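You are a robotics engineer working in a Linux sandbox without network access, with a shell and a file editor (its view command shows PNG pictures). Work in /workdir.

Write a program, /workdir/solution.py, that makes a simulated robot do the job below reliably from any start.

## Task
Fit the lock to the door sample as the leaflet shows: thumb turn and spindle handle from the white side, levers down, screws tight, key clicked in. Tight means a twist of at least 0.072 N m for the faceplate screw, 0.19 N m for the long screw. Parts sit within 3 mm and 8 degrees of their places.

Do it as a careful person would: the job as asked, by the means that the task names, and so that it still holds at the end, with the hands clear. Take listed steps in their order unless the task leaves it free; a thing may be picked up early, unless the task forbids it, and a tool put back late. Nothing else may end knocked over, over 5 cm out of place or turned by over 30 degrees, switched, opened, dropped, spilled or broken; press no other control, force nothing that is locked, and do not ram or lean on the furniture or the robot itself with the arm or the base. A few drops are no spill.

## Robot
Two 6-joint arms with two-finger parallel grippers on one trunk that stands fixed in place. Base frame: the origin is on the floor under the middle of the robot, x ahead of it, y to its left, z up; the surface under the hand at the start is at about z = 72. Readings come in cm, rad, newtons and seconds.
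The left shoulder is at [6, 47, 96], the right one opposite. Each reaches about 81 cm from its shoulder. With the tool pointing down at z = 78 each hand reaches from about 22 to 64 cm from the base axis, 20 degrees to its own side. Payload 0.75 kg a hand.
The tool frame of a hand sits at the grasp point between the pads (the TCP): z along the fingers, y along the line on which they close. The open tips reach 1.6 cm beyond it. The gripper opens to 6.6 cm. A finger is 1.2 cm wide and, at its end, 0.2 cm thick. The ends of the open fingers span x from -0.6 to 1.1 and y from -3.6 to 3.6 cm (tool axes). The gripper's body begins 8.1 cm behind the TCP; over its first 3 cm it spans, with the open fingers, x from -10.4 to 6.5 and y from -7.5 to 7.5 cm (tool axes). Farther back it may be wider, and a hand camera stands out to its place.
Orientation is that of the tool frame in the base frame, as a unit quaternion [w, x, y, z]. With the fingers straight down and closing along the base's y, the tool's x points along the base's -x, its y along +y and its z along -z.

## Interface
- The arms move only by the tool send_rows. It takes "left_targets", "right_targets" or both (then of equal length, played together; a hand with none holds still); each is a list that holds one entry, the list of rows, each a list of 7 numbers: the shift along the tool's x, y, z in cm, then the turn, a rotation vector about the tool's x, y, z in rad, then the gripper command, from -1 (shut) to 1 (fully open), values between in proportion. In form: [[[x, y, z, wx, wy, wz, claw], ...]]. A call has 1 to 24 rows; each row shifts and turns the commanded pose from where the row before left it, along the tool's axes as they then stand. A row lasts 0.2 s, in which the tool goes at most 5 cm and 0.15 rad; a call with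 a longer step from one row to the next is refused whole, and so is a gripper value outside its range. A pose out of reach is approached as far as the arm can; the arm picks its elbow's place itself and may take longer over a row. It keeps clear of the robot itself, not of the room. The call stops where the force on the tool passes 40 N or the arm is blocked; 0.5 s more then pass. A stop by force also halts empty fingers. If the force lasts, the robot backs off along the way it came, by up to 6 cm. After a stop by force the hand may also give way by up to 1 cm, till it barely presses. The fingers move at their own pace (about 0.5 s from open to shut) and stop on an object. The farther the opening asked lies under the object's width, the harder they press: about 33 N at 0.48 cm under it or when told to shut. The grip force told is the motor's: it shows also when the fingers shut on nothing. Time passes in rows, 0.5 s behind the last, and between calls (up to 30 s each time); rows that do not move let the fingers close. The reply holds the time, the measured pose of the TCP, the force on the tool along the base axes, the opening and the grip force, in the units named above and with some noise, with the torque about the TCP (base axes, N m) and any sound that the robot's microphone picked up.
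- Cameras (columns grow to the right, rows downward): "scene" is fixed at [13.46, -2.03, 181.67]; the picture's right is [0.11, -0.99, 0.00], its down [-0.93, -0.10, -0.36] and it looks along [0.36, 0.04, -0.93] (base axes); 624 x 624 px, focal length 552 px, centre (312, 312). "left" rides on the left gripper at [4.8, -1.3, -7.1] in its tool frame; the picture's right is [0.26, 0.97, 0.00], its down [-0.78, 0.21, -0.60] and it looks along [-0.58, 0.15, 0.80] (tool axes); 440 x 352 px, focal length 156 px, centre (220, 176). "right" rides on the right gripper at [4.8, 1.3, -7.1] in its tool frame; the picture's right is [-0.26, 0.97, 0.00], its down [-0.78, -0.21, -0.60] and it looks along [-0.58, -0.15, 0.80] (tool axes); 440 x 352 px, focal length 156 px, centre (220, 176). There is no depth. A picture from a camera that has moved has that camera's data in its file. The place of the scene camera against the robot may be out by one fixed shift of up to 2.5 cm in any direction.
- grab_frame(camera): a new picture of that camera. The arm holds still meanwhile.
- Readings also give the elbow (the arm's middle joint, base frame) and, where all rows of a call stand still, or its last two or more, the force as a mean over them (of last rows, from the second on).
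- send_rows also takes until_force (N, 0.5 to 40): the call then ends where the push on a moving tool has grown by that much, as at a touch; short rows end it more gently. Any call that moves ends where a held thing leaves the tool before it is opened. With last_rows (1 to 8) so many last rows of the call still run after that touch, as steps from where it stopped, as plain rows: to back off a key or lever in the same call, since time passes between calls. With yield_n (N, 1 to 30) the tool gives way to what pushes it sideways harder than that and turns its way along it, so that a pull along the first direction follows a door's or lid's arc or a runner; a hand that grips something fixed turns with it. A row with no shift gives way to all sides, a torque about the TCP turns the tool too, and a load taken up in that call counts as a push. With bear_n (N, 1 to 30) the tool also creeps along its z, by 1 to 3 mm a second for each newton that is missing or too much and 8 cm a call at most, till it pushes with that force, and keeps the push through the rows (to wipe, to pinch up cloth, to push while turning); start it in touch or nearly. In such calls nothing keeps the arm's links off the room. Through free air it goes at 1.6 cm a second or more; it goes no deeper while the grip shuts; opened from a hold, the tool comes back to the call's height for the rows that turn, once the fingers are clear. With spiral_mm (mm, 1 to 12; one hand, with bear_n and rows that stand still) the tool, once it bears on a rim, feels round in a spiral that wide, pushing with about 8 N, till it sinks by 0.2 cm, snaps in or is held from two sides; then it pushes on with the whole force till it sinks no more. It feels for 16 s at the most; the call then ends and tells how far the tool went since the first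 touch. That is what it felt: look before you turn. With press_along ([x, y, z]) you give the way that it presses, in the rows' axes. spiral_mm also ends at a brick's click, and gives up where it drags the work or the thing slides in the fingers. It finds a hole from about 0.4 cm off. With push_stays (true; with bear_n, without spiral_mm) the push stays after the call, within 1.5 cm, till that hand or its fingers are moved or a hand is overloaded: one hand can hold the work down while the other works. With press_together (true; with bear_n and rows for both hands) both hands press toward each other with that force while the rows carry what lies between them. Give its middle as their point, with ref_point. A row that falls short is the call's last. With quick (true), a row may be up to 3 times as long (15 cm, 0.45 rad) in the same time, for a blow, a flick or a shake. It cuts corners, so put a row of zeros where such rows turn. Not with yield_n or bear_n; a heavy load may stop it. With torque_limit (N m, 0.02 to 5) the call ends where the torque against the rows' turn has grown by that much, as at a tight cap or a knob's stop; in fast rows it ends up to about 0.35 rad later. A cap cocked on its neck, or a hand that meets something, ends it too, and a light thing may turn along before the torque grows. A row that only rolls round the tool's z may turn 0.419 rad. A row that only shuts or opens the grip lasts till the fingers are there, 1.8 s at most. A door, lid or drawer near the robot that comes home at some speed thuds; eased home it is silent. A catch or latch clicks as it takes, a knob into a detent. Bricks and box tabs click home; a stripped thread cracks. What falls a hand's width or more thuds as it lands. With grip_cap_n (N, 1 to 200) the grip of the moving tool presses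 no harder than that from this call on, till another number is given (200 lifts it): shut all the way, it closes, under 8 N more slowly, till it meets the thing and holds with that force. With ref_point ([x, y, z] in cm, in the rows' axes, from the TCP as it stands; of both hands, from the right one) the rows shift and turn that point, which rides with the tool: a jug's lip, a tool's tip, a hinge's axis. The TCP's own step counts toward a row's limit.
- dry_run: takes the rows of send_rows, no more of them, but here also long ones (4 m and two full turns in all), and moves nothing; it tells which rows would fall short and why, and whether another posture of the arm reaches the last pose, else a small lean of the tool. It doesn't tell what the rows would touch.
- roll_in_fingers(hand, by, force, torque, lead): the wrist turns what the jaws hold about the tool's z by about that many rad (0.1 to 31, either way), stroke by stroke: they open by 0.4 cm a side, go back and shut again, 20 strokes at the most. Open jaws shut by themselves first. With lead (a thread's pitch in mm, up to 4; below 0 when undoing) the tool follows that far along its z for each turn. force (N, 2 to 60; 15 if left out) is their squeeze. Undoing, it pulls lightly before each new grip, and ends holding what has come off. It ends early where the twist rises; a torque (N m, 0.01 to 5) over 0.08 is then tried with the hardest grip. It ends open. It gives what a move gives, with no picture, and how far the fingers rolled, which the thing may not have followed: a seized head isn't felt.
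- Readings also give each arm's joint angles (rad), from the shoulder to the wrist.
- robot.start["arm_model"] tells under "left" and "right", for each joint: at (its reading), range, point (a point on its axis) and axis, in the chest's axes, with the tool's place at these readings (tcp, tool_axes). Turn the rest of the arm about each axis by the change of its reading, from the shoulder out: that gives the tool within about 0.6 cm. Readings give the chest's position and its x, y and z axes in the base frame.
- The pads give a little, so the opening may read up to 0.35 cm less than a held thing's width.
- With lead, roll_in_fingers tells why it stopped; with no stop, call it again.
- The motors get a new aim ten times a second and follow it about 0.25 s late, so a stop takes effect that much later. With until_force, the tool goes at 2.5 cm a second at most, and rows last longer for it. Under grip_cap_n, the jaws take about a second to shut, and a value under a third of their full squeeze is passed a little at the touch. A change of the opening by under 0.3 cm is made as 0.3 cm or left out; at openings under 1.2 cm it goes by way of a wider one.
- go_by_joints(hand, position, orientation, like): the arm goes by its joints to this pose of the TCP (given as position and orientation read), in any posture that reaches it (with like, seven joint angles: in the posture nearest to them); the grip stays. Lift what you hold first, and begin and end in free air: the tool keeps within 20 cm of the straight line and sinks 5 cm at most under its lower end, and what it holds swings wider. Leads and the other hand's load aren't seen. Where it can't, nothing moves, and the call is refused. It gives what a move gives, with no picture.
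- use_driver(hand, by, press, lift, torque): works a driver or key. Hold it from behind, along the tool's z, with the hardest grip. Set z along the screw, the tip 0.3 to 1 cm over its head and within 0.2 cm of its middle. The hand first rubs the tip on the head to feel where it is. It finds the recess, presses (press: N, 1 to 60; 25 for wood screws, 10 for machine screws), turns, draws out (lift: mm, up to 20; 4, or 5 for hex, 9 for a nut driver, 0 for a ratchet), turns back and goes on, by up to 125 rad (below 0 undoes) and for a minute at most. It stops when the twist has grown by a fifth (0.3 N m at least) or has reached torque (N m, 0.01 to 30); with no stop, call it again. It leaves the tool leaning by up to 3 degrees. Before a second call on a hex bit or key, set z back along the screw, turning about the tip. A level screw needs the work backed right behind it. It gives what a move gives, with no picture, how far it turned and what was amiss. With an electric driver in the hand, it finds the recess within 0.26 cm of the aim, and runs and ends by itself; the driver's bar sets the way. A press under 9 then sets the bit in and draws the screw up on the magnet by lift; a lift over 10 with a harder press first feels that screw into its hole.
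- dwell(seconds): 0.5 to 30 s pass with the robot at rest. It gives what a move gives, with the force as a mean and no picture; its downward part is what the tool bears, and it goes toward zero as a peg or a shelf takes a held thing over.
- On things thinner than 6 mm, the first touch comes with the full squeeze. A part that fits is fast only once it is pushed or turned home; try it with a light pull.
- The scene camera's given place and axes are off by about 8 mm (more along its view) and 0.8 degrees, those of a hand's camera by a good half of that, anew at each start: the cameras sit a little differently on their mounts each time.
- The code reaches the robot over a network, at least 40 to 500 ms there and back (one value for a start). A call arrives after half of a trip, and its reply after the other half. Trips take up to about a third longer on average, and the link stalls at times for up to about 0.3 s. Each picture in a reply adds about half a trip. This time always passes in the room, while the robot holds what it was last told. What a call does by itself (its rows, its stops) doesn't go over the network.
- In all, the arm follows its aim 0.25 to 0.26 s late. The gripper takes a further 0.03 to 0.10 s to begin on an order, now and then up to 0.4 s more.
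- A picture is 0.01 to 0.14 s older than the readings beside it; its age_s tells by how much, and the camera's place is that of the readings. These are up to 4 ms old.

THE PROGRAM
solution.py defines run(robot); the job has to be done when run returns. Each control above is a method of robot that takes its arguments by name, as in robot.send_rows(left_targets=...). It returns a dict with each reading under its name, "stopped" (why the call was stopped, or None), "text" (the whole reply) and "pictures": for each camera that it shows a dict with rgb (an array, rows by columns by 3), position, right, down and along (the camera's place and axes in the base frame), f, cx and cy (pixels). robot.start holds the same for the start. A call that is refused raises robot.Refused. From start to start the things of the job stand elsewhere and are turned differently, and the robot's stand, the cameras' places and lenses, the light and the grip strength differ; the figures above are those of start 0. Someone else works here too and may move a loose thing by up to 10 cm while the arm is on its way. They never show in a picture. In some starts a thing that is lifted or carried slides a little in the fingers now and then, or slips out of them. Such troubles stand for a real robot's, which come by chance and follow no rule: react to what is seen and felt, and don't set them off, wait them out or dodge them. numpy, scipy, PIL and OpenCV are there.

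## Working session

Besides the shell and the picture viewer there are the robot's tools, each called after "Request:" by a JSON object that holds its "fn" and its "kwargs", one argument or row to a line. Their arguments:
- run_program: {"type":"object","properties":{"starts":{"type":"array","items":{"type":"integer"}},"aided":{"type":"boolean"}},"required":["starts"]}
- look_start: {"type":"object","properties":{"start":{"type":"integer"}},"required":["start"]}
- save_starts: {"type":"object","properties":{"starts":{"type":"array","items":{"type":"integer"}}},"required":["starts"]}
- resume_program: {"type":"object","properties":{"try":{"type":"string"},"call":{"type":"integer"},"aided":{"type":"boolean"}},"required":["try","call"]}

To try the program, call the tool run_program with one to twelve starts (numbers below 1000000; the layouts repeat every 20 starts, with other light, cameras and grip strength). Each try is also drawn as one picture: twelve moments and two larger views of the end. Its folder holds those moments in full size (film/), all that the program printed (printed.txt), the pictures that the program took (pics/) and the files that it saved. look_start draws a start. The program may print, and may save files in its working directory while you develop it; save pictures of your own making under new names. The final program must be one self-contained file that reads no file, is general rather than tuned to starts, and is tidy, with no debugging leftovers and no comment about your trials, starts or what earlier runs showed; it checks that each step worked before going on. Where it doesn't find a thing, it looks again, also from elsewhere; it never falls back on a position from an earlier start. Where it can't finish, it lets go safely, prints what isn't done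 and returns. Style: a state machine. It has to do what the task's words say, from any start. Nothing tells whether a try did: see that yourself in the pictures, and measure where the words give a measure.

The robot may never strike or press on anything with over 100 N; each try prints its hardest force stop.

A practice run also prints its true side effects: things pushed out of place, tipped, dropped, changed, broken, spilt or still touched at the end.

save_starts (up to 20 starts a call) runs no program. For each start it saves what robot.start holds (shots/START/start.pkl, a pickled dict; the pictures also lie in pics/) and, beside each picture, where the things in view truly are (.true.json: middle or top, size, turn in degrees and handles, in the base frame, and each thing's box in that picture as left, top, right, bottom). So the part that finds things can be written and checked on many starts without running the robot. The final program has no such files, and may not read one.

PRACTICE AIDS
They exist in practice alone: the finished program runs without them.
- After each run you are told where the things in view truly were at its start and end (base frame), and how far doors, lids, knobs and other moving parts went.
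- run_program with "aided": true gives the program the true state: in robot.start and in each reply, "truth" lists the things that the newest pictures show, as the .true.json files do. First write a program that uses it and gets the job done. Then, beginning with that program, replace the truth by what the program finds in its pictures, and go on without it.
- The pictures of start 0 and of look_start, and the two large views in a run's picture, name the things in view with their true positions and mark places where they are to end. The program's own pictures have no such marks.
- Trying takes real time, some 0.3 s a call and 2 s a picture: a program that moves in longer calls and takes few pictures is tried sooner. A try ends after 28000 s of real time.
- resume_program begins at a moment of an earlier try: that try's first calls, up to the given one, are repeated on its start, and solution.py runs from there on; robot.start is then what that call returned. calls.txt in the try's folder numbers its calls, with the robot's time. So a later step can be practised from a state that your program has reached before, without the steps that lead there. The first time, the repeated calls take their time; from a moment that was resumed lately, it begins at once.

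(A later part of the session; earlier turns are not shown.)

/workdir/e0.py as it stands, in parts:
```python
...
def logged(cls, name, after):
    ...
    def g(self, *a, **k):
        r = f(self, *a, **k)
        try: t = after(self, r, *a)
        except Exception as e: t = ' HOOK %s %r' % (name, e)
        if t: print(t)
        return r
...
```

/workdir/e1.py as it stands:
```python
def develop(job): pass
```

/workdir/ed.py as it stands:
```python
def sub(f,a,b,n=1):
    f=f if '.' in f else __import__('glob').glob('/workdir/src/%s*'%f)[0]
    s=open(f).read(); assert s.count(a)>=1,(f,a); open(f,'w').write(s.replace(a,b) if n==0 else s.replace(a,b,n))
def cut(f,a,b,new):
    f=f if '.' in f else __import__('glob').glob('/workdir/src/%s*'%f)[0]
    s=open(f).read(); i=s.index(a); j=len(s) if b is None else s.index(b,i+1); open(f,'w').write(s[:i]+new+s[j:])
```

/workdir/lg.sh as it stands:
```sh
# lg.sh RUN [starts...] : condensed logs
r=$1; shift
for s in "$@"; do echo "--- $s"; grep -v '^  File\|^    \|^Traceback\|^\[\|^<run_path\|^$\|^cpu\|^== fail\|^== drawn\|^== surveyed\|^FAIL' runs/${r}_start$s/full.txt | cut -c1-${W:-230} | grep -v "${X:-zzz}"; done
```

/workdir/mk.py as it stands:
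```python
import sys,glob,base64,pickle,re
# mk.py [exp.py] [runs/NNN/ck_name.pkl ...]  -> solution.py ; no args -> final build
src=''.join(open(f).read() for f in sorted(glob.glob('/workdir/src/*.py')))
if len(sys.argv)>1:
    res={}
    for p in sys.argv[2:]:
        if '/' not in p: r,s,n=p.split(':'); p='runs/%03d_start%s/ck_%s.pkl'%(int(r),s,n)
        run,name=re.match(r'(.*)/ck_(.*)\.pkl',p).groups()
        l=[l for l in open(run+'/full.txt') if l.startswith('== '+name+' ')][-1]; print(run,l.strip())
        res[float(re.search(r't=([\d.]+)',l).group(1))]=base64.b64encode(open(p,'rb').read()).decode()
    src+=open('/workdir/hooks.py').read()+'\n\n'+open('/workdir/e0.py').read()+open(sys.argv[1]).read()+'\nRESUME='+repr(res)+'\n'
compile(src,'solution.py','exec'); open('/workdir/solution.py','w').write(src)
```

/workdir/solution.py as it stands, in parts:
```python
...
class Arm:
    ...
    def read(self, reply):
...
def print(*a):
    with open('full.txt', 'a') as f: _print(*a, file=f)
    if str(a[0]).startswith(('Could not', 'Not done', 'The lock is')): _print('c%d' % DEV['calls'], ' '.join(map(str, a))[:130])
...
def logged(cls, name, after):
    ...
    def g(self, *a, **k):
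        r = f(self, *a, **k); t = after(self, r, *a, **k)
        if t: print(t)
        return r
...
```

Request:
{"fn": "run_program", "kwargs": {
  "starts": [103,104,105,108,109,110]
}}

```text
start 103: the program ran to its end; ended at 1394 s after 649 calls; force stops 0; side effects: wj inner is still touched; wj outer is still touched; picture: runs/088_start103/film.png
truly, at the start (base frame, cm): mortise lock middle [48.0, 19.2, 77.5], turned -95.0 degrees; lock cylinder middle [62.9, 37.3, 74.5], turned -163.0 degrees; spindle handle middle [48.1, 39.8, 72.9], turned 34.0 degrees; socket handle middle [43.3, -14.2, 72.9], turned -6.0 degrees; door key middle [59.9, -18.6, 74.4], turned -107.0 degrees; faceplate screw middle [44.6, -30.6, 76.8], turned -93.0 degrees; faceplate screw middle [44.4, -34.6, 76.8], turned -93.0 degrees; long screw middle [44.3, -38.6, 75.4], turned -93.0 degrees; lock holder middle [48.0, 19.2, 74.0], turned -95.0 degrees; door sample middle [57.0, 0.0, 81.2], turned -90.0 degrees; screw stand middle [44.4, -34.6, 74.2], turned -93.0 degrees; key rest middle [59.9, -18.7, 73.0], turned -107.0 degrees; electric cross screwdriver middle [58.6, -39.6, 87.9], turned -96.0 degrees; way bar (green end pushed in: it drives in; red: o middle [58.2, -39.5, 82.8], slid to 0.5 (shut -0.5, open 0.5); tool block middle [58.7, -39.6, 75.5], turned -96.0 degrees
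truly, at the end (base frame, cm): mortise lock middle [51.6, -0.1, 87.7], turned -91.0 degrees; lock cylinder middle [47.6, 1.5, 85.4], turned -93.0 degrees; spindle handle middle [55.1, 1.6, 80.5], turned -96.0 degrees; socket handle middle [55.0, -6.1, 80.8], turned -108.0 degrees; faceplate screw middle [41.5, 0.1, 89.7], turned 148.0 degrees; long screw middle [46.4, 0.0, 88.0], turned 172.0 degrees; door sample middle [51.6, -0.1, 81.2], turned -91.0 degrees; lock holder middle [48.0, 19.2, 74.0], turned -95.0 degrees; key rest middle [59.9, -18.7, 73.0], turned -107.0 degrees; screw stand middle [44.5, -34.6, 74.2], turned -92.0 degrees; way bar (green end pushed in: it drives in; red: o middle [58.1, -39.5, 82.8], slid to 0.5 (shut -0.5, open 0.5); cylinder rest middle [63.3, 36.3, 73.0], turned -96.0 degrees; electric cross screwdriver middle [58.5, -39.8, 87.9], turned -114.0 degrees; tool block middle [58.8, -39.6, 75.5], turned -96.0 degrees; leaflet middle [81.3, 33.7, 85.3], turned -89.0 degrees
truly, parts that move: way bar (green end pushed in: it drives in; red: o slides from -5 (shut) to 5 (open) mm: 5 at the start, 5 to 5 on the way, 5 at the end; electric cross screwdriver shaft turns from 0 (shut) to 360 (open) degrees: -0 at the start, -6895.5 to -0 on the way, -6895.5 at the end
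c183 Could not set the far faceplate screw: the far screw is not where it was
CRASH fit_socket > fit_level TypeError: <lambda>() got an unexpected keyword argument 'snap'

start 104: the program ran to its end; ended at 1288 s after 656 calls; force stops 0; side effects: wj inner is still touched; wj outer is still touched; picture: runs/088_start104/film.png
truly, at the start (base frame, cm): mortise lock middle [48.1, 12.3, 77.5], turned -116.0 degrees; lock cylinder middle [65.7, 34.1, 74.5], turned -122.0 degrees; spindle handle middle [50.6, 36.4, 72.9], turned 19.0 degrees; socket handle middle [49.7, -21.6, 72.9], turned 27.0 degrees; door key middle [67.1, -17.9, 74.4], turned -87.0 degrees; faceplate screw middle [44.6, -31.4, 76.8], turned -88.0 degrees; faceplate screw middle [44.7, -35.4, 76.8], turned -88.0 degrees; long screw middle [44.8, -39.4, 75.4], turned -88.0 degrees; door sample middle [57.0, -5.0, 81.2], turned -90.0 degrees; screw stand middle [44.7, -35.4, 74.2], turned -88.0 degrees; lock holder middle [48.1, 12.3, 74.0], turned -116.0 degrees; electric cross screwdriver middle [70.8, -31.0, 87.9], turned -86.0 degrees
truly, at the end (base frame, cm): mortise lock middle [52.4, -4.1, 87.7], turned -90.0 degrees; lock cylinder middle [48.5, -2.7, 85.4], turned -92.0 degrees; spindle handle middle [56.0, -2.4, 80.5], turned -86.0 degrees; socket handle middle [55.8, -10.1, 80.8], turned -90.0 degrees; door key middle [67.1, -17.9, 74.4], turned -87.0 degrees; long screw middle [47.2, -4.1, 88.0], turned -83.0 degrees; door sample middle [52.4, -4.2, 81.2], turned -90.0 degrees; lock holder middle [48.0, 12.3, 74.0], turned -116.0 degrees; key rest middle [67.1, -18.1, 73.0], turned -87.0 degrees; way bar (green end pushed in: it drives in;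 red: o middle [70.3, -30.9, 82.8], slid to 0.5 (shut -0.5, open 0.5); electric cross screwdriver middle [70.7, -31.0, 87.9], turned -95.0 degrees; electric cross screwdriver shaft middle [70.9, -31.0, 77.5], turned to -6849.1 degrees (shut 0.0, open 360.0); tool block middle [71.0, -31.0, 75.5], turned -86.0 degrees; screw stand middle [44.7, -35.4, 74.2], turned -89.0 degrees; cylinder rest middle [66.7, 33.5, 73.0], turned -55.0 degrees; leaflet middle [84.5, 24.5, 85.3], turned -86.0 degrees
truly, parts that move: way bar (green end pushed in: it drives in; red: o slides from -5 (shut) to 5 (open) mm: 5 at the start, 5 to 5 on the way, 5 at the end; electric cross screwdriver shaft turns from 0 (shut) to 360 (open) degrees: -0 at the start, -6849.1 to -0 on the way, -6849.1 at the end
CRASH fit_socket > fit_level TypeError: <lambda>() got an unexpected keyword argument 'snap'

start 105: the program ran to its end; ended at 1496 s after 656 calls; force stops 0; side effects: wj inner is still touched; wj outer is still touched; picture: runs/088_start105/film.png
truly, at the start (base frame, cm): mortise lock middle [54.8, 26.2, 77.5], turned -106.0 degrees; lock cylinder middle [55.3, 42.5, 74.5], turned -175.0 degrees; spindle handle middle [39.7, 40.7, 72.9], turned -7.0 degrees; socket handle middle [52.7, -14.6, 72.9], turned 21.0 degrees; door key middle [67.0, -17.1, 74.4], turned -93.0 degrees; faceplate screw middle [44.6, -28.0, 76.8], turned -104.0 degrees; faceplate screw middle [43.7, -31.9, 76.8], turned -104.0 degrees; long screw middle [42.7, -35.8, 75.4], turned -104.0 degrees; door sample middle [57.0, 5.0, 81.2], turned -90.0 degrees; electric cross screwdriver middle [57.4, -27.1, 87.9], turned -79.0 degrees; lock holder middle [54.8, 26.2,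 74.0], turned -106.0 degrees; way bar (green end pushed in: it drives in; red: o middle [57.0, -27.2, 82.8], slid to 0.5 (shut -0.5, open 0.5); screw stand middle [43.7, -31.9, 74.2], turned -104.0 degrees
truly, at the end (base frame, cm): mortise lock middle [43.0, 5.0, 87.7], turned -89.0 degrees; lock cylinder middle [39.0, 6.5, 85.4], turned -90.0 degrees; spindle handle middle [46.4, 6.8, 80.5], turned -96.0 degrees; socket handle middle [46.5, -0.9, 80.8], turned -83.0 degrees; door key middle [67.0, -17.1, 74.4], turned -93.0 degrees; long screw middle [37.8, 5.0, 88.0], turned -170.0 degrees; door sample middle [43.0, 5.0, 81.2], turned -89.0 degrees; lock holder middle [54.8, 26.2, 74.0], turned -106.0 degrees; way bar (green end pushed in: it drives in; red: o middle [57.1, -27.2, 82.9], slid to 0.5 (shut -0.5, open 0.5); electric cross screwdriver middle [57.7, -27.3, 87.9], turned -97.0 degrees; electric cross screwdriver shaft middle [57.4, -27.1, 77.5], turned to -6767.1 degrees (shut 0.0, open 360.0); key rest middle [67.0, -17.3, 73.0], turned -93.0 degrees; tool block middle [57.4, -27.1, 75.5], turned -79.0 degrees; screw stand middle [43.6, -31.9, 74.2], turned -104.0 degrees; cylinder rest middle [55.4, 41.4, 73.0], turned -108.0 degrees
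truly, parts that move: way bar (green end pushed in: it drives in; red: o slides from -5 (shut) to 5 (open) mm: 5 at the start, 5 to 5 on the way, 5 at the end; electric cross screwdriver shaft turns from 0 (shut) to 360 (open) degrees: -0 at the start, -6767.1 to -0 on the way, -6767.1 at the end
CRASH fit_socket > fit_level TypeError: <lambda>() got an unexpected keyword argument 'snap'

start 108: the program ran to its end; ended at 682 s after 367 calls; force stops 0; side effects: wj door is still touched; wj cylinder is still touched; picture: runs/088_start108/film.png
truly, at the start (base frame, cm): mortise lock middle [60.7, 16.6, 77.5], turned -74.0 degrees; lock cylinder middle [67.3, 31.0, 74.5], turned -149.0 degrees; spindle handle middle [46.4, 33.2, 72.9], turned -20.0 degrees; socket handle middle [49.7, -28.2, 72.9], turned 20.0 degrees; door key middle [55.2, -18.8, 74.4], turned -80.0 degrees; faceplate screw middle [54.6, -37.5, 76.8], turned -103.0 degrees; faceplate screw middle [53.7, -41.4, 76.8], turned -103.0 degrees; long screw middle [52.8, -45.3, 75.4], turned -103.0 degrees; door sample middle [57.0, -5.0, 81.2], turned -90.0 degrees; key rest middle [55.3, -18.9, 73.0], turned -80.0 degrees; lock holder middle [60.7, 16.6, 74.0], turned -74.0 degrees
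truly, at the end (base frame, cm): mortise lock middle [47.7, -3.9, 87.7], turned -91.0 degrees; lock cylinder middle [43.8, -2.3, 85.5], turned -8.0 degrees; spindle handle middle [46.4, 33.2, 72.9], turned -20.0 degrees; socket handle middle [49.7, -28.2, 72.9], turned 20.0 degrees; door key middle [55.2, -18.8, 74.4], turned -80.0 degrees; faceplate screw middle [37.6, -3.6, 89.7], turned 124.0 degrees; long screw middle [52.8, -45.3, 75.4], turned -103.0 degrees; door sample middle [47.6, -3.9, 81.2], turned -91.0 degrees; lock holder middle [60.7, 16.6, 74.0], turned -74.0 degrees; key rest middle [55.3, -18.9, 73.0], turned -80.0 degrees; cylinder rest middle [67.9, 30.1, 73.0], turned -82.0 degrees; screw stand middle [53.7, -41.4, 74.2], turned -103.0 degrees; electric cross screwdriver middle [70.0, -37.4, 87.9], turned -90.0 degrees; way bar (green end pushed in: it drives in; red: o middle [69.6, -37.3, 82.8], slid to 0.5 (shut -0.5, open 0.5)
truly, parts that move: way bar (green end pushed in: it drives in; red: o slides from -5 (shut) to 5 (open) mm: 5 at the start, 5 to 5 on the way, 5 at the end; electric cross screwdriver shaft turns from 0 (shut) to 360 (open) degrees: -0 at the start, -4646.6 to -0 on the way, -4646.6 at the end
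CRASH fit_cylinder > fit_level TypeError: <lambda>() got an unexpected keyword argument 'snap'

start 109: the program ran to its end; ended at 1408 s after 659 calls; force stops 0; side effects: wj inner is still touched; wj outer is still touched; picture: runs/088_start109/film.png
truly, at the start (base frame, cm): mortise lock middle [53.4, 19.5, 77.5], turned -100.0 degrees; lock cylinder middle [57.4, 38.4, 74.5], turned -123.0 degrees; spindle handle middle [40.6, 34.6, 72.9], turned -32.0 degrees; socket handle middle [44.9, -19.2, 72.9], turned 33.0 degrees; door key middle [59.3, -14.9, 74.4], turned -119.0 degrees; faceplate screw middle [48.2, -33.7, 76.8], turned -104.0 degrees; faceplate screw middle [47.3, -37.6, 76.8], turned -104.0 degrees; long screw middle [46.3, -41.5, 75.4], turned -104.0 degrees; door sample middle [52.0, 0.0, 81.2], turned -90.0 degrees; lock holder middle [53.4, 19.5, 74.0], turned -100.0 degrees; key rest middle [59.2, -15.0, 73.0], turned -119.0 degrees; screw stand middle [47.3, -37.6, 74.2], turned -104.0 degrees; electric cross screwdriver middle [65.7, -34.1, 87.9], turned -88.0 degrees; way bar (green end pushed in: it drives in; red: o middle [65.2, -34.1, 82.8], slid to 0.5 (shut -0.5, open 0.5); electric cross screwdriver shaft middle [65.7, -34.1, 77.5], turned to -0.0 degrees (shut 0.0, open 360.0)
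truly, at the end (base frame, cm): mortise lock middle [41.8, 0.2, 87.7], turned -90.0 degrees; lock cylinder middle [37.8, 1.6, 85.4], turned -91.0 degrees; spindle handle middle [45.2, 2.2, 80.6], turned -175.0 degrees; socket handle middle [45.2, -5.5, 80.6], turned -171.0 degrees; door key middle [59.3, -14.9, 74.4], turned -119.0 degrees; faceplate screw middle [31.6, 0.1, 89.7], turned -145.0 degrees; long screw middle [36.6, 0.2, 88.0], turned 170.0 degrees; door sample middle [41.7, 0.2, 81.3], turned -90.0 degrees; lock holder middle [53.4, 19.5, 74.0], turned -100.0 degrees; screw stand middle [47.3, -37.6, 74.2], turned -104.0 degrees; way bar (green end pushed in: it drives in; red: o middle [65.5, -33.9, 82.8], slid to 0.5 (shut -0.5, open 0.5); electric cross screwdriver middle [65.8, -34.1, 87.9], turned -107.0 degrees; cylinder rest middle [58.3, 37.8, 73.0], turned -56.0 degrees; electric cross screwdriver shaft middle [66.1, -34.1, 77.5], turned to -6886.7 degrees (shut 0.0, open 360.0); tool block middle [66.2, -34.1, 75.5], turned -88.0 degrees; leaflet middle [81.3, 29.5, 85.3], turned -86.0 degrees
truly, parts that move: way bar (green end pushed in: it drives in; red: o slides from -5 (shut) to 5 (open) mm: 5 at the start, 5 to 5 on the way, 5 at the end; electric cross screwdriver shaft turns from 0 (shut) to 360 (open) degrees: -0 at the start, -6886.7 to -0 on the way, -6886.7 at the end
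CRASH fit_socket > fit_level TypeError: <lambda>() got an unexpected keyword argument 'snap'

start 110: the program ran to its end; ended at 1262 s after 669 calls; force stops 0; side effects: wj inner is still touched; wj outer is still touched; picture: runs/088_start110/film.png
truly, at the start (base frame, cm): mortise lock middle [62.8, 24.8, 77.5], turned -68.0 degrees; lock cylinder middle [61.4, 44.5, 74.5], turned -145.0 degrees; spindle handle middle [48.2, 42.7, 72.9], turned 23.0 degrees; socket handle middle [39.9, -11.5, 72.9], turned 16.0 degrees; door key middle [53.3, -18.4, 74.4], turned -99.0 degrees; faceplate screw middle [41.5, -28.9, 76.8], turned -51.0 degrees; faceplate screw middle [44.0, -32.1, 76.8], turned -51.0 degrees; long screw middle [46.5, -35.2, 75.4], turned -51.0 degrees; electric cross screwdriver middle [56.2, -29.6, 87.9], turned -74.0 degrees; way bar (green end pushed in: it drives in; red: o middle [55.8, -29.8, 82.8], slid to 0.5 (shut -0.5, open 0.5); screw stand middle [44.0, -32.1, 74.2], turned -51.0 degrees; key rest middle [53.2, -18.6, 73.0], turned -99.0 degrees; door sample middle [57.0, 5.0, 81.2], turned -90.0 degrees; tool block middle [56.3, -29.6, 75.5], turned -74.0 degrees
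truly, at the end (base frame, cm): mortise lock middle [49.4, 4.9, 87.7], turned -90.0 degrees; lock cylinder middle [45.5, 6.3, 85.4], turned -92.0 degrees; spindle handle middle [53.0, 6.6, 80.5], turned -87.0 degrees; socket handle middle [52.9, -1.1, 80.8], turned -76.0 degrees; door key middle [53.3, -18.4, 74.4], turned -99.0 degrees; faceplate screw middle [39.3, 4.9, 89.7], turned -120.0 degrees; faceplate screw middle [59.5, 4.8, 89.7], turned -90.0 degrees; long screw middle [44.2, 4.9, 88.0], turned -91.0 degrees; door sample middle [49.4, 4.8, 81.2], turned -90.0 degrees; lock holder middle [62.8, 24.8, 74.0], turned -68.0 degrees; key rest middle [53.2, -18.6, 73.0], turned -99.0 degrees; way bar (green end pushed in: it drives in; red: o middle [55.7, -29.6, 82.8], slid to 0.5 (shut -0.5, open 0.5); electric cross screwdriver middle [56.1, -29.6, 87.9], turned -92.0 degrees; tool block middle [56.4, -29.6, 75.5], turned -74.0 degrees; screw stand middle [44.0, -32.1, 74.2], turned -51.0 degrees; cylinder rest middle [62.0, 43.6, 73.0], turned -78.0 degrees
truly, parts that move: way bar (green end pushed in: it drives in; red: o slides from -5 (shut) to 5 (open) mm: 5 at the start, 5 to 5 on the way, 5 at the end; electric cross screwdriver shaft turns from 0 (shut) to 360 (open) degrees: -0 at the start, -7116 to -0 on the way, -7116 at the end
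CRASH fit_socket > fit_level TypeError: <lambda>() got an unexpected keyword argument 'snap'
```

```bash
cd /workdir && python3 - <<'E'
from ed import *
sub('e0.py','''r = f(self, *a, **k); t = after(self, r, *a, **k)
''','''r = f(self, *a, **k)
        try: t = after(self, r, *a)
        except Exception as e: t = ' HOOK %s %r' % (name, e)
''')
E
for s in 103 104 105 108 109 110; do tail -1 runs/088_start$s/full.txt; done; X='noted\|took\|draw_bit\|heard' W=200 bash lg.sh 088 103 108
```

```text
cpu 197 rss 391
cpu 170 rss 405
cpu 147 rss 449
cpu 91 rss 390
cpu 182 rss 426
cpu 228 rss 427
--- 103
== FIND_DOOR  call 0  t=0  cpu 2
== FIND_THINGS  call 30  t=64.6  cpu 5
== DOOR_IN_REACH  call 62  t=165.6  cpu 45
 hauling [-11.8,0.1,-0.0]~4/F27 [-11.5,0.1,-0.0]~5/F25 [-11.0,0.1,-0.0]~6/F24 [-10.4,0.0,-0.0]~6/F22 [-9.7,-0.0,-0.0]~7/F22 [-8.9,-0.0,-0.0]~7/F24 [-8.0,-0.1,-0.0]~7/F21 [-7.2,-0.1,-0.0]~6/F21 [-6.3,-
 haul left -0.06
 shifted [-12.   0.] -> [45.65 -0.05]
== LOCK  call 101  t=233.8  cpu 48
 enter [-0.09 -0.02 -0.21] [-0.05  0.02  0.6 ] -90/25u
 slide 6.05@0(1,-1) 5.44@0(1,-0) 4.51@0(-0,-0) 3.31@0(0,0) 2.04@0(-0,0) 0.87@0(0,0) 0.12@0(0,-0)
 stirred 0.15 -> [-0.05  0.08 -0.08]
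 lock at [-0.01 0.01 0.03 | -0.3 -0.2 -0.2]
== SET_NEAR  call 143  t=309.1  cpu 56
 enter [ 0.01  0.03 -0.28] [-0.    0.06  0.41] -15/29d
 haul left 0.07
== SET_FAR  call 178  t=387.8  cpu 67
  fit59 c183 r far screw 0.79/8 [0.23 -0.05 -0.01 | -0.1 -0.2 -0.1] chi 2.1 UNSEEN
 TROUBLE c183 the far screw is not where it was < clasp take pick fetch set_screw
Could not set the far faceplate screw: the far screw is not where it was
 enter [-0.08 -0.02 -0.17] [-0.06 -0.04  0.54] 64/29d
 haul left -0.02
== DRIVE_FAR  call 226  t=501.1  cpu 77
 enter [ 0.    0.07 -0.15] [0.05 0.01 0.14] 9/10u
 enter [0.05 0.01 0.14] [ 0.02 -0.02  0.14] 9/10u
 press -0.15@2(1,-0) -0.23@4(1,-0) -0.32@7(1,-0) -0.56@10(0,-0) -0.77@13(0,-0) -0.77@16(-0,0)
 press -0.77@16(-1,0) -0.77@16(-1,0)
== DRIVE_NEAR  call 265  t=603.7  cpu 96
  fit109 c273 rl driver 0.80/252 [-0.08 0.15 0.01 | 0.7 0.3 0.6] chi 0.8 SHIFT(0.72)
 enter [ 0.1   0.   -0.34] [0.06 0.01 0.03] 109/11u
 press -0.11@2(-0,1) -0.15@4(0,1) -0.28@7(0,1) -0.47@10(-0,1) -0.74@13(0,1) -0.75@16(0,1)
 press -0.75@16(0,1) -0.75@16(0,1)
== STOW  call 290  t=672.3  cpu 113
 enter [-0.22 -0.11  0.02] [ 0.19 -0.01  0.45] 65/10u
 stirred 0.14999999999999997 -> [-0.13  0.17 -5.21]
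 slide 5.84@0(2,-0) 5.82@1(2,-0) 5.78@3(1,0) 5.77@3(1,0) 4.70@3(-1,1) 3.67@2(-0,1) 2.35@1(-1,1) 1.07@0(0,0) -0.01@0(-0,0)
== CYLINDER  call 314  t=716.2  cpu 115
 enter [ 0.05  0.02 -0.27] [-0.12 -0.09  0.68] -85/54u
 slide 4.86@0(1,0) 4.06@0(0,-1) 3.67@0(1,-2) 3.09@1(-1,-0) 2.29@0(-0,1) 1.44@0(-0,1) 0.50@0(-0,0) -0.00@0(0,-0)
 press -0.02@2(-0,-0) -0.01@3(0,-0) -0.00@5(0,-1) -0.00@7(0,-1)
 seat [-0.03 -0.02 -0.04] []
 final [ 0.05  0.06 -0.05]
== SET_LONG  call 360  t=804.5  cpu 128
 enter [ 0.19  0.03 -0.31] [ 0.35  0.   -0.31] -7/29d
 enter [-0.01  0.   -0.2 ] [0.01 0.02 0.46] -7/30d
 haul left 0.07
== DRIVE_LONG  call 402  t=895.1  cpu 142
 enter [ 0.01  0.06 -0.18] [0.01 0.05 0.1 ] 109/10u
 enter [0.01 0.05 0.1 ] [ 0.01 -0.01  0.15] 109/10u
 press -0.17@2(0,-0) -0.23@4(0,-0) -0.43@7(0,-0) -0.59@10(0,-0) -0.75@13(0,0)
 press -0.76@16(0,0) -0.78@16(0,0)
== STOW_AGAIN  call 436  t=974.5  cpu 151
 enter [-0.24 -0.12 -0.1 ] [0.16 0.02 0.48] 65/10u
 slide 5.51@1(0,-0) 5.38@0(1,-1) 5.11@1(0,0) 4.76@1(1,-0) 4.21@1(0,-0) 3.35@0(1,0) 1.99@0(0,-0) 0.85@0(-0,-0) -0.00@0(-0,-0)
== ROOM_FOR_SPINDLE  call 458  t=1011.9  cpu 153
 hauling [6.0,-0.1,0.0]~4/F22 [5.9,-0.2,0.0]~6/F24 [4.2,0.4,-0.1]~6/F16 [4.0,-0.2,0.0]~5/F24 [2.7,0.3,0.0]~5/F20 [2.1,-0.0,-0.0]~5/F23 [1.9,-0.2,-0.1]~6/F24 [0.3,0.4,0.0]~6/F20 [0.1,0.0,0.0]~5/F24
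 haul left 0.09
 shifted [6. 0.] -> [51.49 -0.17]
== SPINDLE  call 488  t=1080.7  cpu 157
 enter [-0.35 -0.2  -0.39] [-0.13  0.12  0.58] -91/45u
 slide 6.42@0(-1,1) 5.65@0(1,-1) 5.26@0(2,-1) 5.25@1(2,-1) 4.35@2(-4,1) 2.98@1(-4,1) 1.99@0(-2,0) 1.03@0(-1,-0) 0.09@0(-1,-1)
 press -0.07@2(-0,-0) -0.10@3(-0,-1) -0.11@5(-0,-1) -0.11@6(-0,-1)
 seat [ 0.02 -0.06  0.09] []
 final [ 0.04  0.35 -0.16]
== ROOM_FOR_SOCKET  call 566  t=1232.1  cpu 180
== SOCKET  call 566  t=1232.1  cpu 180
 enter [-0.13  0.   -0.2 ] [-0.02  0.04  0.62] 90/37u
 slide 0.54@1(-1,0) 0.17@0(2,1)
 press 0.18@2(1,1) 0.17@4(1,1) 0.17@6(0,1) 0.09@8(-0,1) -0.03@10(0,1)
 squeezed [0.05 0.11 0.03]
  fit269 c649 r spindle handle 0.00/0 [0.00 0.00 0.00 | 0.0 0.0 0.0] chi 0.0 UNSEEN
  fit270 c649 r socket handle 0.78/61 [-0.00 -0.19 -0.05 | 0.5 0.8 -0.5] chi 1.2 SHIFT(0.56)
TypeError: <lambda>() got an unexpected keyword argument 'snap'
CRASH fit_socket > fit_level TypeError: <lambda>() got an unexpected keyword argument 'snap'
--- 108
== FIND_DOOR  call 0  t=0  cpu 1
== FIND_THINGS  call 30  t=56.0  cpu 5
== DOOR_IN_REACH  call 64  t=151.0  cpu 35
 hauling [-8.9,1.0,-0.0]~4/F24 [-8.6,1.1,-0.0]~5/F24 [-8.4,1.1,-0.0]~6/F21 [-7.7,0.9,-0.0]~7/F23 [-7.0,0.7,-0.0]~7/F20 [-6.2,0.5,-0.0]~7/F20 [-5.3,0.3,0.0]~7/F22 [-4.3,0.1,0.0]~6/F21 [-3.4,0.2,0.0]~5/
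 haul left 0.07
 shifted [-9.  1.] -> [48.76 -3.88]
 hauling [-0.8,0.1,-0.0]~4/F25 [-0.5,0.2,-0.0]~5/F24 [-0.3,0.2,-0.1]~6/F20 [-0.3,0.2,-0.1]~7/F22 [0.3,-0.1,-0.1]~7/F20
 haul left -0.28
 shifted [-1.  0.] -> [47.53 -3.67]
== LOCK  call 122  t=250.3  cpu 38
 enter [-0.05 -0.09  0.13] [ 0.   -0.05  0.61] -91/40u
 slide 6.33@0(1,0) 5.85@1(0,-1) 5.28@0(0,0) 4.26@0(1,-0) 3.28@0(0,-1) 2.23@0(0,-1) 1.29@0(1,0) 0.26@0(0,-0)
 stirred 0.15 -> [ 0.02 -0.06 -0.13]
 lock at [0.07 0.01 0.05 | 0.3 -0.2 0.1]
== SET_NEAR  call 166  t=323.6  cpu 47
 enter [-0.03  0.04 -0.14] [-0.01 -0.04  0.42] -21/30d
 haul left 0.00
== SET_FAR  call 197  t=383.7  cpu 54
 enter [-0.04  0.07  0.01] [-0.01  0.02  0.39] 60/29d
 haul left -0.05
== DRIVE_FAR  call 229  t=446.4  cpu 61
 enter [-0.07  0.01 -0.27] [0.01 0.03 0.06] 11/9u
 press -0.08@2(-0,-0) -0.14@4(-0,-0) -0.23@7(-0,-0) -0.39@10(-1,-0) -0.60@13(-1,0) -0.74@16(-1,-0)
 press -0.75@16(-1,-0) -0.72@16(-1,-0)
== DRIVE_NEAR  call 263  t=506.4  cpu 67
  fit108 c268 rl driver 0.79/172 [0.21 -0.04 -0.02 | -0.2 -0.8 -0.9] chi 1.2 SHIFT(0.71)
 enter [-0.02 -0.1  -0.3 ] [-0.03 -0.04  0.15] -9/10u
 enter [-0.03 -0.04  0.15] [-0.01 -0.04  0.15] -8/10u
 press -0.17@2(-0,-0) -0.19@4(-0,-0) -0.24@7(-0,-0) -0.39@10(0,0) -0.63@13(0,-0) -0.77@16(-0,-0)
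 press -0.76@16(-0,-0) -0.76@16(-0,-0)
== STOW  call 285  t=545.9  cpu 75
  fit119 c288 r driver 0.81/67 [0.11 -0.01 0.13 | -0.1 -0.6 -1.6] chi 0.5 SHIFT(0.61)
 enter [ 0.02 -0.03 -0.23] [0.19 0.13 0.39] -5/9u
 slide 5.81@0(1,1) 5.43@1(-0,1) 4.89@0(0,1) 4.08@0(-0,1) 2.97@0(1,0) 1.81@0(0,1) 0.60@0(0,-0) 0.10@0(1,0)
== CYLINDER  call 305  t=575.7  cpu 77
 enter [-0.13 -0.06 -0.28] [-0.08 -0.03  0.69] -85/49u
 slide 4.80@0(-1,1) 4.09@0(1,0) 3.38@0(0,-1) 2.65@0(0,0) 2.00@0(0,-0) 1.16@0(0,1) 0.39@0(0,-0)
 press 0.32@2(0,-0) 0.29@3(0,-0) 0.28@5(0,-0) 0.22@6(0,0)
 seat [ 0.05  0.08 -0.21] []
 slide 
 press 0.08@3(0,1) 0.02@6(0,1) 0.01@8(0,0) 0.01@11(0,0)
TypeError: <lambda>() got an unexpected keyword argument 'snap'
CRASH fit_cylinder > fit_level TypeError: <lambda>() got an unexpected keyword argument 'snap'
```

```bash
cd /workdir && X='noted\|took\|draw_bit\|haul\|press -0\|SHIFT\|click' W=150 bash lg.sh 088 104 105 109 110 | grep -v '^== \(FIND\|ROOM\)'; grep -c 'heard: snap' runs/088_start*/full.txt
```

```text
--- 104
== DOOR_IN_REACH  call 64  t=154.4  cpu 33
 shifted [-9.  1.] -> [48.23 -3.97]
== LOCK  call 101  t=214.1  cpu 35
 enter [ 0.07 -0.09 -0.1 ] [-0.12 -0.14  1.07] -90/40u
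 slide 5.49@0(-0,-1) 4.65@0(-1,0) 3.49@0(-1,1) 2.25@0(-1,0) 1.08@0(-1,-0) 0.42@0(-0,2)
 stirred 0.15 -> [-0.08 -0.05 -0.1 ]
 lock at [-0.01 0.02 0.08 | 0.1 -0.2 -0.2]
== SET_NEAR  call 142  t=284.0  cpu 43
 enter [-0.01  0.19 -0.06] [ 0.1   0.11 -0.08] -15/29d
 enter [ 0.03  0.02 -0.31] [-0.07  0.02  0.58] -15/30d
== SET_FAR  call 180  t=361.7  cpu 54
 enter [ 0.02  0.   -0.17] [-0.01  0.01  0.44] 70/30d
== DRIVE_FAR  call 214  t=431.0  cpu 62
 enter [ 0.01 -0.05 -0.36] [ 0.03 -0.06  0.05] 79/9u
== DRIVE_NEAR  call 250  t=517.4  cpu 79
 enter [-0.06 -0.03 -0.3 ] [-0.11 -0.01 -0.12] 99/9u
 press 0.10@2(-1,0) 0.09@4(-1,0) 0.05@7(-1,-0) -0.09@10(-1,0) -0.31@13(-1,0) -0.49@16(-1,0) -0.50@16(-1,0)
== STOW  call 273  t=562.9  cpu 86
 enter [-0.07  0.02 -0.25] [-0.   -0.02  0.65] -6/9u
 slide 5.30@1(-0,-0) 4.90@0(2,-0) 4.40@0(1,0) 3.79@0(0,1) 3.14@0(1,1) 2.52@0(-0,0) 1.63@0(-1,0) 0.57@0(-1,-0) 0.12@0(0,-0)
== CYLINDER  call 297  t=619.5  cpu 96
 enter [ 0.    0.12 -0.2 ] [-0.04 -0.05  0.71] -92/45u
 slide 4.85@0(0,0) 4.15@0(1,-1) 3.41@0(0,-1) 2.67@0(1,0) 1.93@0(-0,0) 1.14@0(1,0) 1.10@0(1,-2) 1.09@1(2,-2) 0.98@3(0,0) 0.59@2(0,1) -0.00@1(0,1)
 press 0.01@2(1,-0) -0.03@3(1,0) -0.03@5(1,-0) -0.04@6(1,-0)
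 seat [-0.1  -0.    0.02] []
 final [-0.04  0.08 -0.03]
== SET_LONG  call 349  t=704.4  cpu 105
 enter [0.03 0.01 0.06] [0.04 0.05 0.39] 115/30d
== DRIVE_LONG  call 387  t=777.3  cpu 112
 enter [ 0.01  0.06 -0.2 ] [ 0.08 -0.01  0.09] 99/10u
== STOW_AGAIN  call 423  t=864.9  cpu 128
 enter [ 0.07 -0.   -0.32] [ 0.24 -0.01  0.04] -5/7u
 enter [ 0.24 -0.12 -0.62] [0.11 0.09 0.38] -6/7u
 slide 5.97@0(1,1) 5.84@2(0,0) 5.58@2(-0,-0) 5.20@1(0,-0) 4.80@1(0,-0) 4.02@1(-1,0) 2.87@0(0,1) 1.62@0(-0,1) 0.48@0(-0,0) 0.12@0(1,-0)
 shifted [4. 0.] -> [52.4  -4.18]
== SPINDLE  call 482  t=988.1  cpu 140
 enter [-0.25  0.   -0.22] [-0.13  0.04  0.72] -90/35u
 slide 6.29@1(-1,-1) 5.49@0(0,-0) 5.27@0(4,-1) 4.77@1(-1,-4) 4.07@0(0,2) 3.26@0(1,1) 2.46@0(0,1) 1.70@0(0,0) 0.83@0(0,0) -0.03@0(0,0)
 seat [-0.06  0.02  0.08] []
 final [-0.02  0.31 -0.15]
== SOCKET  call 565  t=1119.4  cpu 158
 enter [-0.21 -0.08 -0.19] [-0.07  0.02  0.46] 89/42u
 slide 0.88@1(-1,-0) 0.48@0(-1,1) 0.30@0(1,1)
  [651] heard: snap
 press 0.29@2(2,1) 0.28@4(1,1) 0.26@6(-0,0) 0.24@8(0,1) 0.08@10(0,1)
 squeezed [ 0.01  0.06 -0.08]
  fit266 c656 r spindle handle 0.00/0 [0.00 0.00 0.00 | 0.0 0.0 0.0] chi 0.0 UNSEEN
TypeError: <lambda>() got an unexpected keyword argument 'snap'
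CRASH fit_socket > fit_level TypeError: <lambda>() got an unexpected keyword argument 'snap'
--- 105
== DOOR_IN_REACH  call 64  t=185.3  cpu 40
 shifted [-15.   0.] -> [42.64  4.98]
== LOCK  call 107  t=268.6  cpu 42
 enter [-0.08  0.13 -0.32] [-0.1   0.04  0.49] -89/75u
 stirred 0.14999999999999997 -> [ 0.02 -0.1  -7.03]
 slide 6.92@0(-1,0) 7.10@2(-1,0) 7.66@3(-2,-0) 6.74@3(1,-1) 5.77@2(1,-1) 3.92@1(-1,0) 2.35@0(-0,1) 1.12@0(0,1) 0.07@0(-0,1)
 stirred 0.15 -> [-0.01 -0.03 -0.08]
 lock at [0.00 -0.00 0.06 | -0.5 0.0 -0.4]
== SET_NEAR  call 149  t=357.4  cpu 49
 enter [-0.1   0.   -0.09] [-0.07 -0.08  0.51] 3/30d
== SET_FAR  call 181  t=429.8  cpu 56
 enter [ 0.01  0.14 -0.31] [-0.04  0.06  0.58] 73/29d
== DRIVE_FAR  call 213  t=506.0  cpu 63
  [217] right hand out of reach, approached as far as the arm can: row 7 (row 7: the arm can't take that pose from this posture; short by 0.3 cm and 0
 enter [-0.03 -0.02  0.17] [-0.01 -0.02  0.17] -99/9u
 enter [-0.01 -0.02  0.17] [-0.01 -0.02  0.15] -98/9u
== DRIVE_NEAR  call 273  t=634.6  cpu 74
 enter [-0.03  0.06 -0.19] [-0.05 -0.01  0.1 ] -119/9u
== STOW  call 297  t=685.3  cpu 79
 enter [-0.14  0.13 -0.13] [-0.    0.09  0.75] -8/10u
 slide 5.16@0(0,1) 4.32@0(1,1) 2.95@0(-1,0) 1.73@0(0,-0) 0.48@0(0,-0) 0.14@0(2,-1)
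== CYLINDER  call 334  t=773.8  cpu 89
 enter [-0.2  -0.08 -0.23] [ 0.01 -0.11  0.67] -91/49u
 slide 4.97@0(0,0) 4.43@0(1,-0) 3.78@0(0,-0) 3.04@0(0,-0) 2.35@0(-0,-0) 1.66@0(-0,0) 0.95@0(-0,-0) -0.00@0(1,-0)
 seat [ 0.03 -0.05 -0.07] []
 final [ 0.02  0.07 -0.06]
== SET_LONG  call 382  t=874.0  cpu 99
 enter [-0.07 -0.02 -0.27] [-0.08 -0.12  0.56] 11/30d
== DRIVE_LONG  call 419  t=960.9  cpu 109
 enter [ 0.01 -0.07 -0.15] [-0.05 -0.    0.19] 111/10u
 enter [-0.05 -0.    0.19] [-0.05  0.02  0.29] 111/10u
== STOW_AGAIN  call 455  t=1051.6  cpu 116
 enter [-0.15  0.04 -0.14] [-0.1   0.18  0.81] 82/11u
 slide 5.04@0(0,1) 4.03@0(1,1) 2.74@0(-0,0) 1.40@0(-1,0) 0.08@0(-0,-0)
== SPINDLE  call 473  t=1092.1  cpu 117
 enter [-0.08 -0.18 -0.29] [-0.12 -0.    0.65] -88/35u
 slide 6.41@0(1,0) 5.64@0(-1,1) 4.76@0(0,2) 3.93@0(1,1) 3.10@0(-0,0) 2.29@0(0,1) 1.59@0(-0,1) 0.82@0(0,1) 0.15@0(-0,0)
 press 0.00@2(-1,1) -0.01@3(-0,1) -0.03@5(0,-0) -0.06@6(1,-0)
 seat [ 0.04  0.01 -0.  ] []
 final [-0.04  0.34 -0.13]
== SOCKET  call 560  t=1278.8  cpu 133
 enter [-0.12  0.04 -0.33] [-0.04  0.01  0.58] 90/38u
 slide 0.91@0(-0,-0) 0.53@1(-1,-0) 0.21@0(1,1)
 press 0.20@2(1,1) 0.19@4(1,1) 0.17@6(-1,0) 0.10@8(-1,0) -0.01@9(1,0)
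  [647] heard: snap
 squeezed [0.11 0.15 0.22]
  fit266 c656 r spindle handle 0.00/0 [0.00 0.00 0.00 | 0.0 0.0 0.0] chi 0.0 UNSEEN
TypeError: <lambda>() got an unexpected keyword argument 'snap'
CRASH fit_socket > fit_level TypeError: <lambda>() got an unexpected keyword argument 'snap'
--- 109
== DOOR_IN_REACH  call 64  t=169.1  cpu 38
 shifted [-11.   0.] -> [41.49  0.36]
== LOCK  call 101  t=237.8  cpu 40
 enter [-0.07 -0.07 -0.14] [ 0.09 -0.02  0.48] -90/45u
 slide 6.23@0(1,-0) 5.65@0(1,-0) 4.91@0(0,-1) 3.94@0(0,-0) 2.87@0(1,-0) 1.71@0(0,-0) 0.51@0(0,0)
 stirred 0.15 -> [ 0.06  0.   -0.09]
 lock at [0.07 0.01 0.07 | 0.0 -0.2 -0.3]
== SET_NEAR  call 140  t=317.8  cpu 48
 enter [ 0.02  0.06 -0.27] [ 0.02 -0.01  0.38] 80/28d
== SET_FAR  call 174  t=397.5  cpu 56
 enter [ 0.17  0.23 -0.31] [0.22 0.15 0.14] 71/30d
 enter [ 0.05  0.01 -0.21] [0.05 0.02 0.46] 71/30d
== DRIVE_FAR  call 216  t=486.4  cpu 65
 enter [ 0.13  0.16 -0.24] [ 0.35  0.07 -0.03] 92/9u
 enter [ 0.04 -0.03 -0.09] [ 0.03 -0.05  0.11] 93/9u
 enter [ 0.03 -0.05  0.11] [ 0.02 -0.06  0.12] 92/9u
== DRIVE_NEAR  call 258  t=589.8  cpu 84
 enter [ 0.12 -0.01 -0.3 ] [ 0.11 -0.02  0.11] 114/10u
 enter [ 0.11 -0.02  0.11] [ 0.06 -0.09  0.15] 114/10u
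== STOW  call 282  t=641.9  cpu 90
 enter [-0.    0.02 -0.27] [0.05 0.07 0.37] -20/10u
 slide 5.84@0(1,-0) 5.96@1(2,-1) 5.75@2(0,0) 5.51@1(1,-1) 5.26@1(1,-1) 4.85@2(0,-0) 4.21@1(-1,-0) 3.29@1(0,0) 2.00@0(-0,0) 0.78@0(-0,-0) 0.09@0(0,-1)
== CYLINDER  call 308  t=702.2  cpu 99
 enter [-0.17  0.09 -0.25] [-0.07  0.05  0.77] -89/40u
 slide 4.76@0(-1,1) 3.96@0(-0,-1) 3.15@0(0,-0) 2.29@0(0,0) 1.48@0(1,-0) 0.78@0(0,-0) 0.05@0(-0,0)
 seat [0.1  0.27 0.16] []
 final [-0.01  0.07 -0.02]
== SET_LONG  call 352  t=790.5  cpu 110
 enter [ 0.08  0.11 -0.25] [ 0.15  0.08 -0.12] -10/30d
 enter [ 0.02  0.05 -0.09] [0.02 0.06 0.14] -9/30d
 enter [ 0.02  0.04 -0.23] [ 0.06 -0.03  0.36] -10/30d
== DRIVE_LONG  call 405  t=891.4  cpu 120
 enter [ 0.13  0.07 -0.1 ] [ 0.12 -0.01  0.14] 119/9u
 enter [ 0.12 -0.01  0.14] [0.11 0.   0.15] 119/9u
== STOW_AGAIN  call 444  t=987.1  cpu 137
 enter [ 0.03  0.02 -0.34] [0.15 0.09 0.4 ] -17/8u
 slide 6.05@0(3,1) 5.87@2(2,-1) 5.87@1(2,-1) 5.85@2(1,-1) 5.71@3(1,-0) 5.43@2(1,-2) 4.95@2(1,0) 4.21@1(-1,0) 3.16@1(-1,0) 1.99@0(-0,-0) 0.86@0(0,0) 0.
== SPINDLE  call 471  t=1047.7  cpu 148
 enter [-0.17  0.03 -0.4 ] [-0.11  0.02  0.67] -90/34u
 slide 6.46@0(0,-0) 5.69@0(0,0) 4.90@0(1,0) 4.22@0(1,0) 3.53@0(1,0) 2.69@0(1,-0) 2.03@0(0,1) 1.33@0(0,0) 0.61@0(0,-0) -0.01@0(1,-1)
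 seat [0.02 0.06 0.  ] []
 final [ 0.08  0.32 -0.28]
== SOCKET  call 556  t=1204.7  cpu 167
 enter [-0.33  0.07 -0.25] [-0.07  0.    0.5 ] 90/37u
 slide 0.70@0(-1,-0) 0.29@0(1,1)
 press 0.27@2(1,1) 0.28@4(1,1) 0.26@6(1,0) 0.20@8(0,0) 0.16@9(0,0)
  [650] heard: snap
 squeezed [-0.02  0.5   0.54]
  fit280 c659 r spindle handle 0.32/17 [0.01 0.00 -0.00 | -0.0 0.0 0.0] chi 0.4 UNSEEN
TypeError: <lambda>() got an unexpected keyword argument 'snap'
CRASH fit_socket > fit_level TypeError: <lambda>() got an unexpected keyword argument 'snap'
--- 110
== DOOR_IN_REACH  call 64  t=165.1  cpu 63
 shifted [-8.  0.] -> [49.03  4.69]
== LOCK  call 98  t=219.7  cpu 66
 enter [ 0.03  0.   -0.23] [ 0.04 -0.05  0.51] -90/45u
 slide 6.28@0(0,-1) 5.82@0(0,-1) 5.16@0(0,-1) 4.22@0(-0,0) 3.14@0(0,-0) 2.00@0(0,0) 0.86@0(-0,-0) 0.53@0(0,1)
 stirred 0.15 -> [ 0.06 -0.01 -0.51]
  fit32 c138 lr door sample 0.53/270 [-0.15 0.03 0.03 | -0.1 0.1 0.0] chi 1.4 UNSEEN
 lock at [0.02 0.02 0.05 | -0.2 0.2 -0.0]
== SET_NEAR  call 138  t=288.9  cpu 75
 enter [-0.01  0.01 -0.2 ] [-0.02 -0.06  0.37] 9/29d
== SET_FAR  call 172  t=359.0  cpu 88
 enter [-0.04  0.13  0.11] [-0.03 -0.06  0.08] 29/29d
 enter [-0.06 -0.08 -0.36] [-0.   -0.19 -0.1 ] 29/29d
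 enter [-0.01 -0.06 -0.05] [-0.05  0.01  0.37] 29/30d
== DRIVE_FAR  call 218  t=446.9  cpu 103
 enter [ 0.04 -0.09 -0.3 ] [0.04 0.02 0.11] -1/10u
 enter [0.04 0.02 0.11] [0.05 0.02 0.13] -1/9u
== DRIVE_NEAR  call 272  t=551.1  cpu 118
 enter [ 0.05 -0.08 -0.09] [-0.03  0.02  0.17] 0/11u
 enter [-0.03  0.02  0.17] [ 0.03 -0.    0.25] 0/11u
== STOW  call 295  t=591.6  cpu 125
 enter [-0.03 -0.19 -0.32] [-0.15 -0.06  0.69] -2/11u
 slide 5.25@0(-1,-1) 4.32@0(-0,-0) 3.14@0(0,-1) 1.90@0(-0,-1) 0.75@0(1,-0) 0.11@0(1,-1)
== CYLINDER  call 336  t=676.0  cpu 138
 enter [-0.06 -0.01 -0.17] [-0.09 -0.01  0.48] -89/45u
 slide 5.15@1(-1,0) 4.63@0(-1,-1) 3.93@0(-1,-1) 3.20@0(-0,-0) 2.50@0(1,0) 1.80@0(-1,-0) 1.05@0(-0,-0) 0.27@0(-0,-0)
 seat [ 0.09 -0.1   0.04] []
 final [-0.03  0.07 -0.  ]
== SET_LONG  call 385  t=759.1  cpu 151
  [390] right hand out of reach, approached as far as the arm can: row 11 (row 11: the arm can't take that pose from this posture; short by 1.4 cm and
 enter [-0.02 -0.03 -0.1 ] [ 0.07 -0.18 -0.02] 15/29d
 enter [-0.02 -0.03 -0.33] [ 0.08 -0.12  0.02] 15/28d
 enter [ 0.09 -0.02 -0.31] [0.15 0.04 0.04] 15/29d
 enter [-0.   -0.01 -0.16] [0.04 0.03 0.35] 14/29d
== DRIVE_LONG  call 446  t=871.1  cpu 174
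 enter [-0.   -0.06 -0.46] [-0.01 -0.05  0.12] -0/10u
 enter [-0.01 -0.05  0.12] [ 0.02 -0.08  0.13] 0/9u
== STOW_AGAIN  call 480  t=933.8  cpu 184
 enter [-0.07  0.1  -0.25] [-0.04  0.05  0.51] -2/11u
 slide 5.63@0(0,-1) 5.20@0(0,1) 4.64@0(0,1) 3.96@0(-0,0) 3.14@0(-1,-1) 1.96@0(0,0) 0.79@0(0,0) 0.03@0(1,-1)
== SPINDLE  call 500  t=963.7  cpu 186
 enter [-0.08 -0.05 -0.25] [-0.14 -0.07  0.66] -90/35u
 slide 6.46@0(-0,0) 5.69@0(0,0) 4.94@0(-0,1) 4.09@0(1,0) 3.29@0(1,-1) 2.64@0(-0,1) 2.01@0(-1,0) 1.25@0(-0,-0) 0.42@0(-0,-0)
 seat [ 0.07 -0.13  0.08] []
 final [-0.09  0.36 -0.1 ]
== SOCKET  call 579  t=1104.8  cpu 212
 enter [-0.26  0.13 -0.39] [-0.05  0.05  0.67] 88/38u
 slide 0.65@0(-1,0) 0.23@0(0,1)
 press 0.21@2(0,2) 0.20@4(0,1) 0.08@6(-0,1) 0.06@8(-0,1) -0.07@9(-1,1)
  [660] heard: snap
 squeezed [-0.02  0.14  0.2 ]
  fit296 c669 r spindle handle 0.00/0 [0.00 0.00 0.00 | 0.0 0.0 0.0] chi 0.0 UNSEEN
TypeError: <lambda>() got an unexpected keyword argument 'snap'
CRASH fit_socket > fit_level TypeError: <lambda>() got an unexpected keyword argument 'snap'
runs/088_start103/full.txt:1
runs/088_start104/full.txt:1
runs/088_start105/full.txt:1
runs/088_start108/full.txt:0
runs/088_start109/full.txt:1
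runs/088_start110/full.txt:1
```

```bash
cd /workdir && python3 mk.py e1.py && python3 -c "
exec(open('solution.py').read()); print('ok')"; rm -f full.txt
```

```text
(no output)
```

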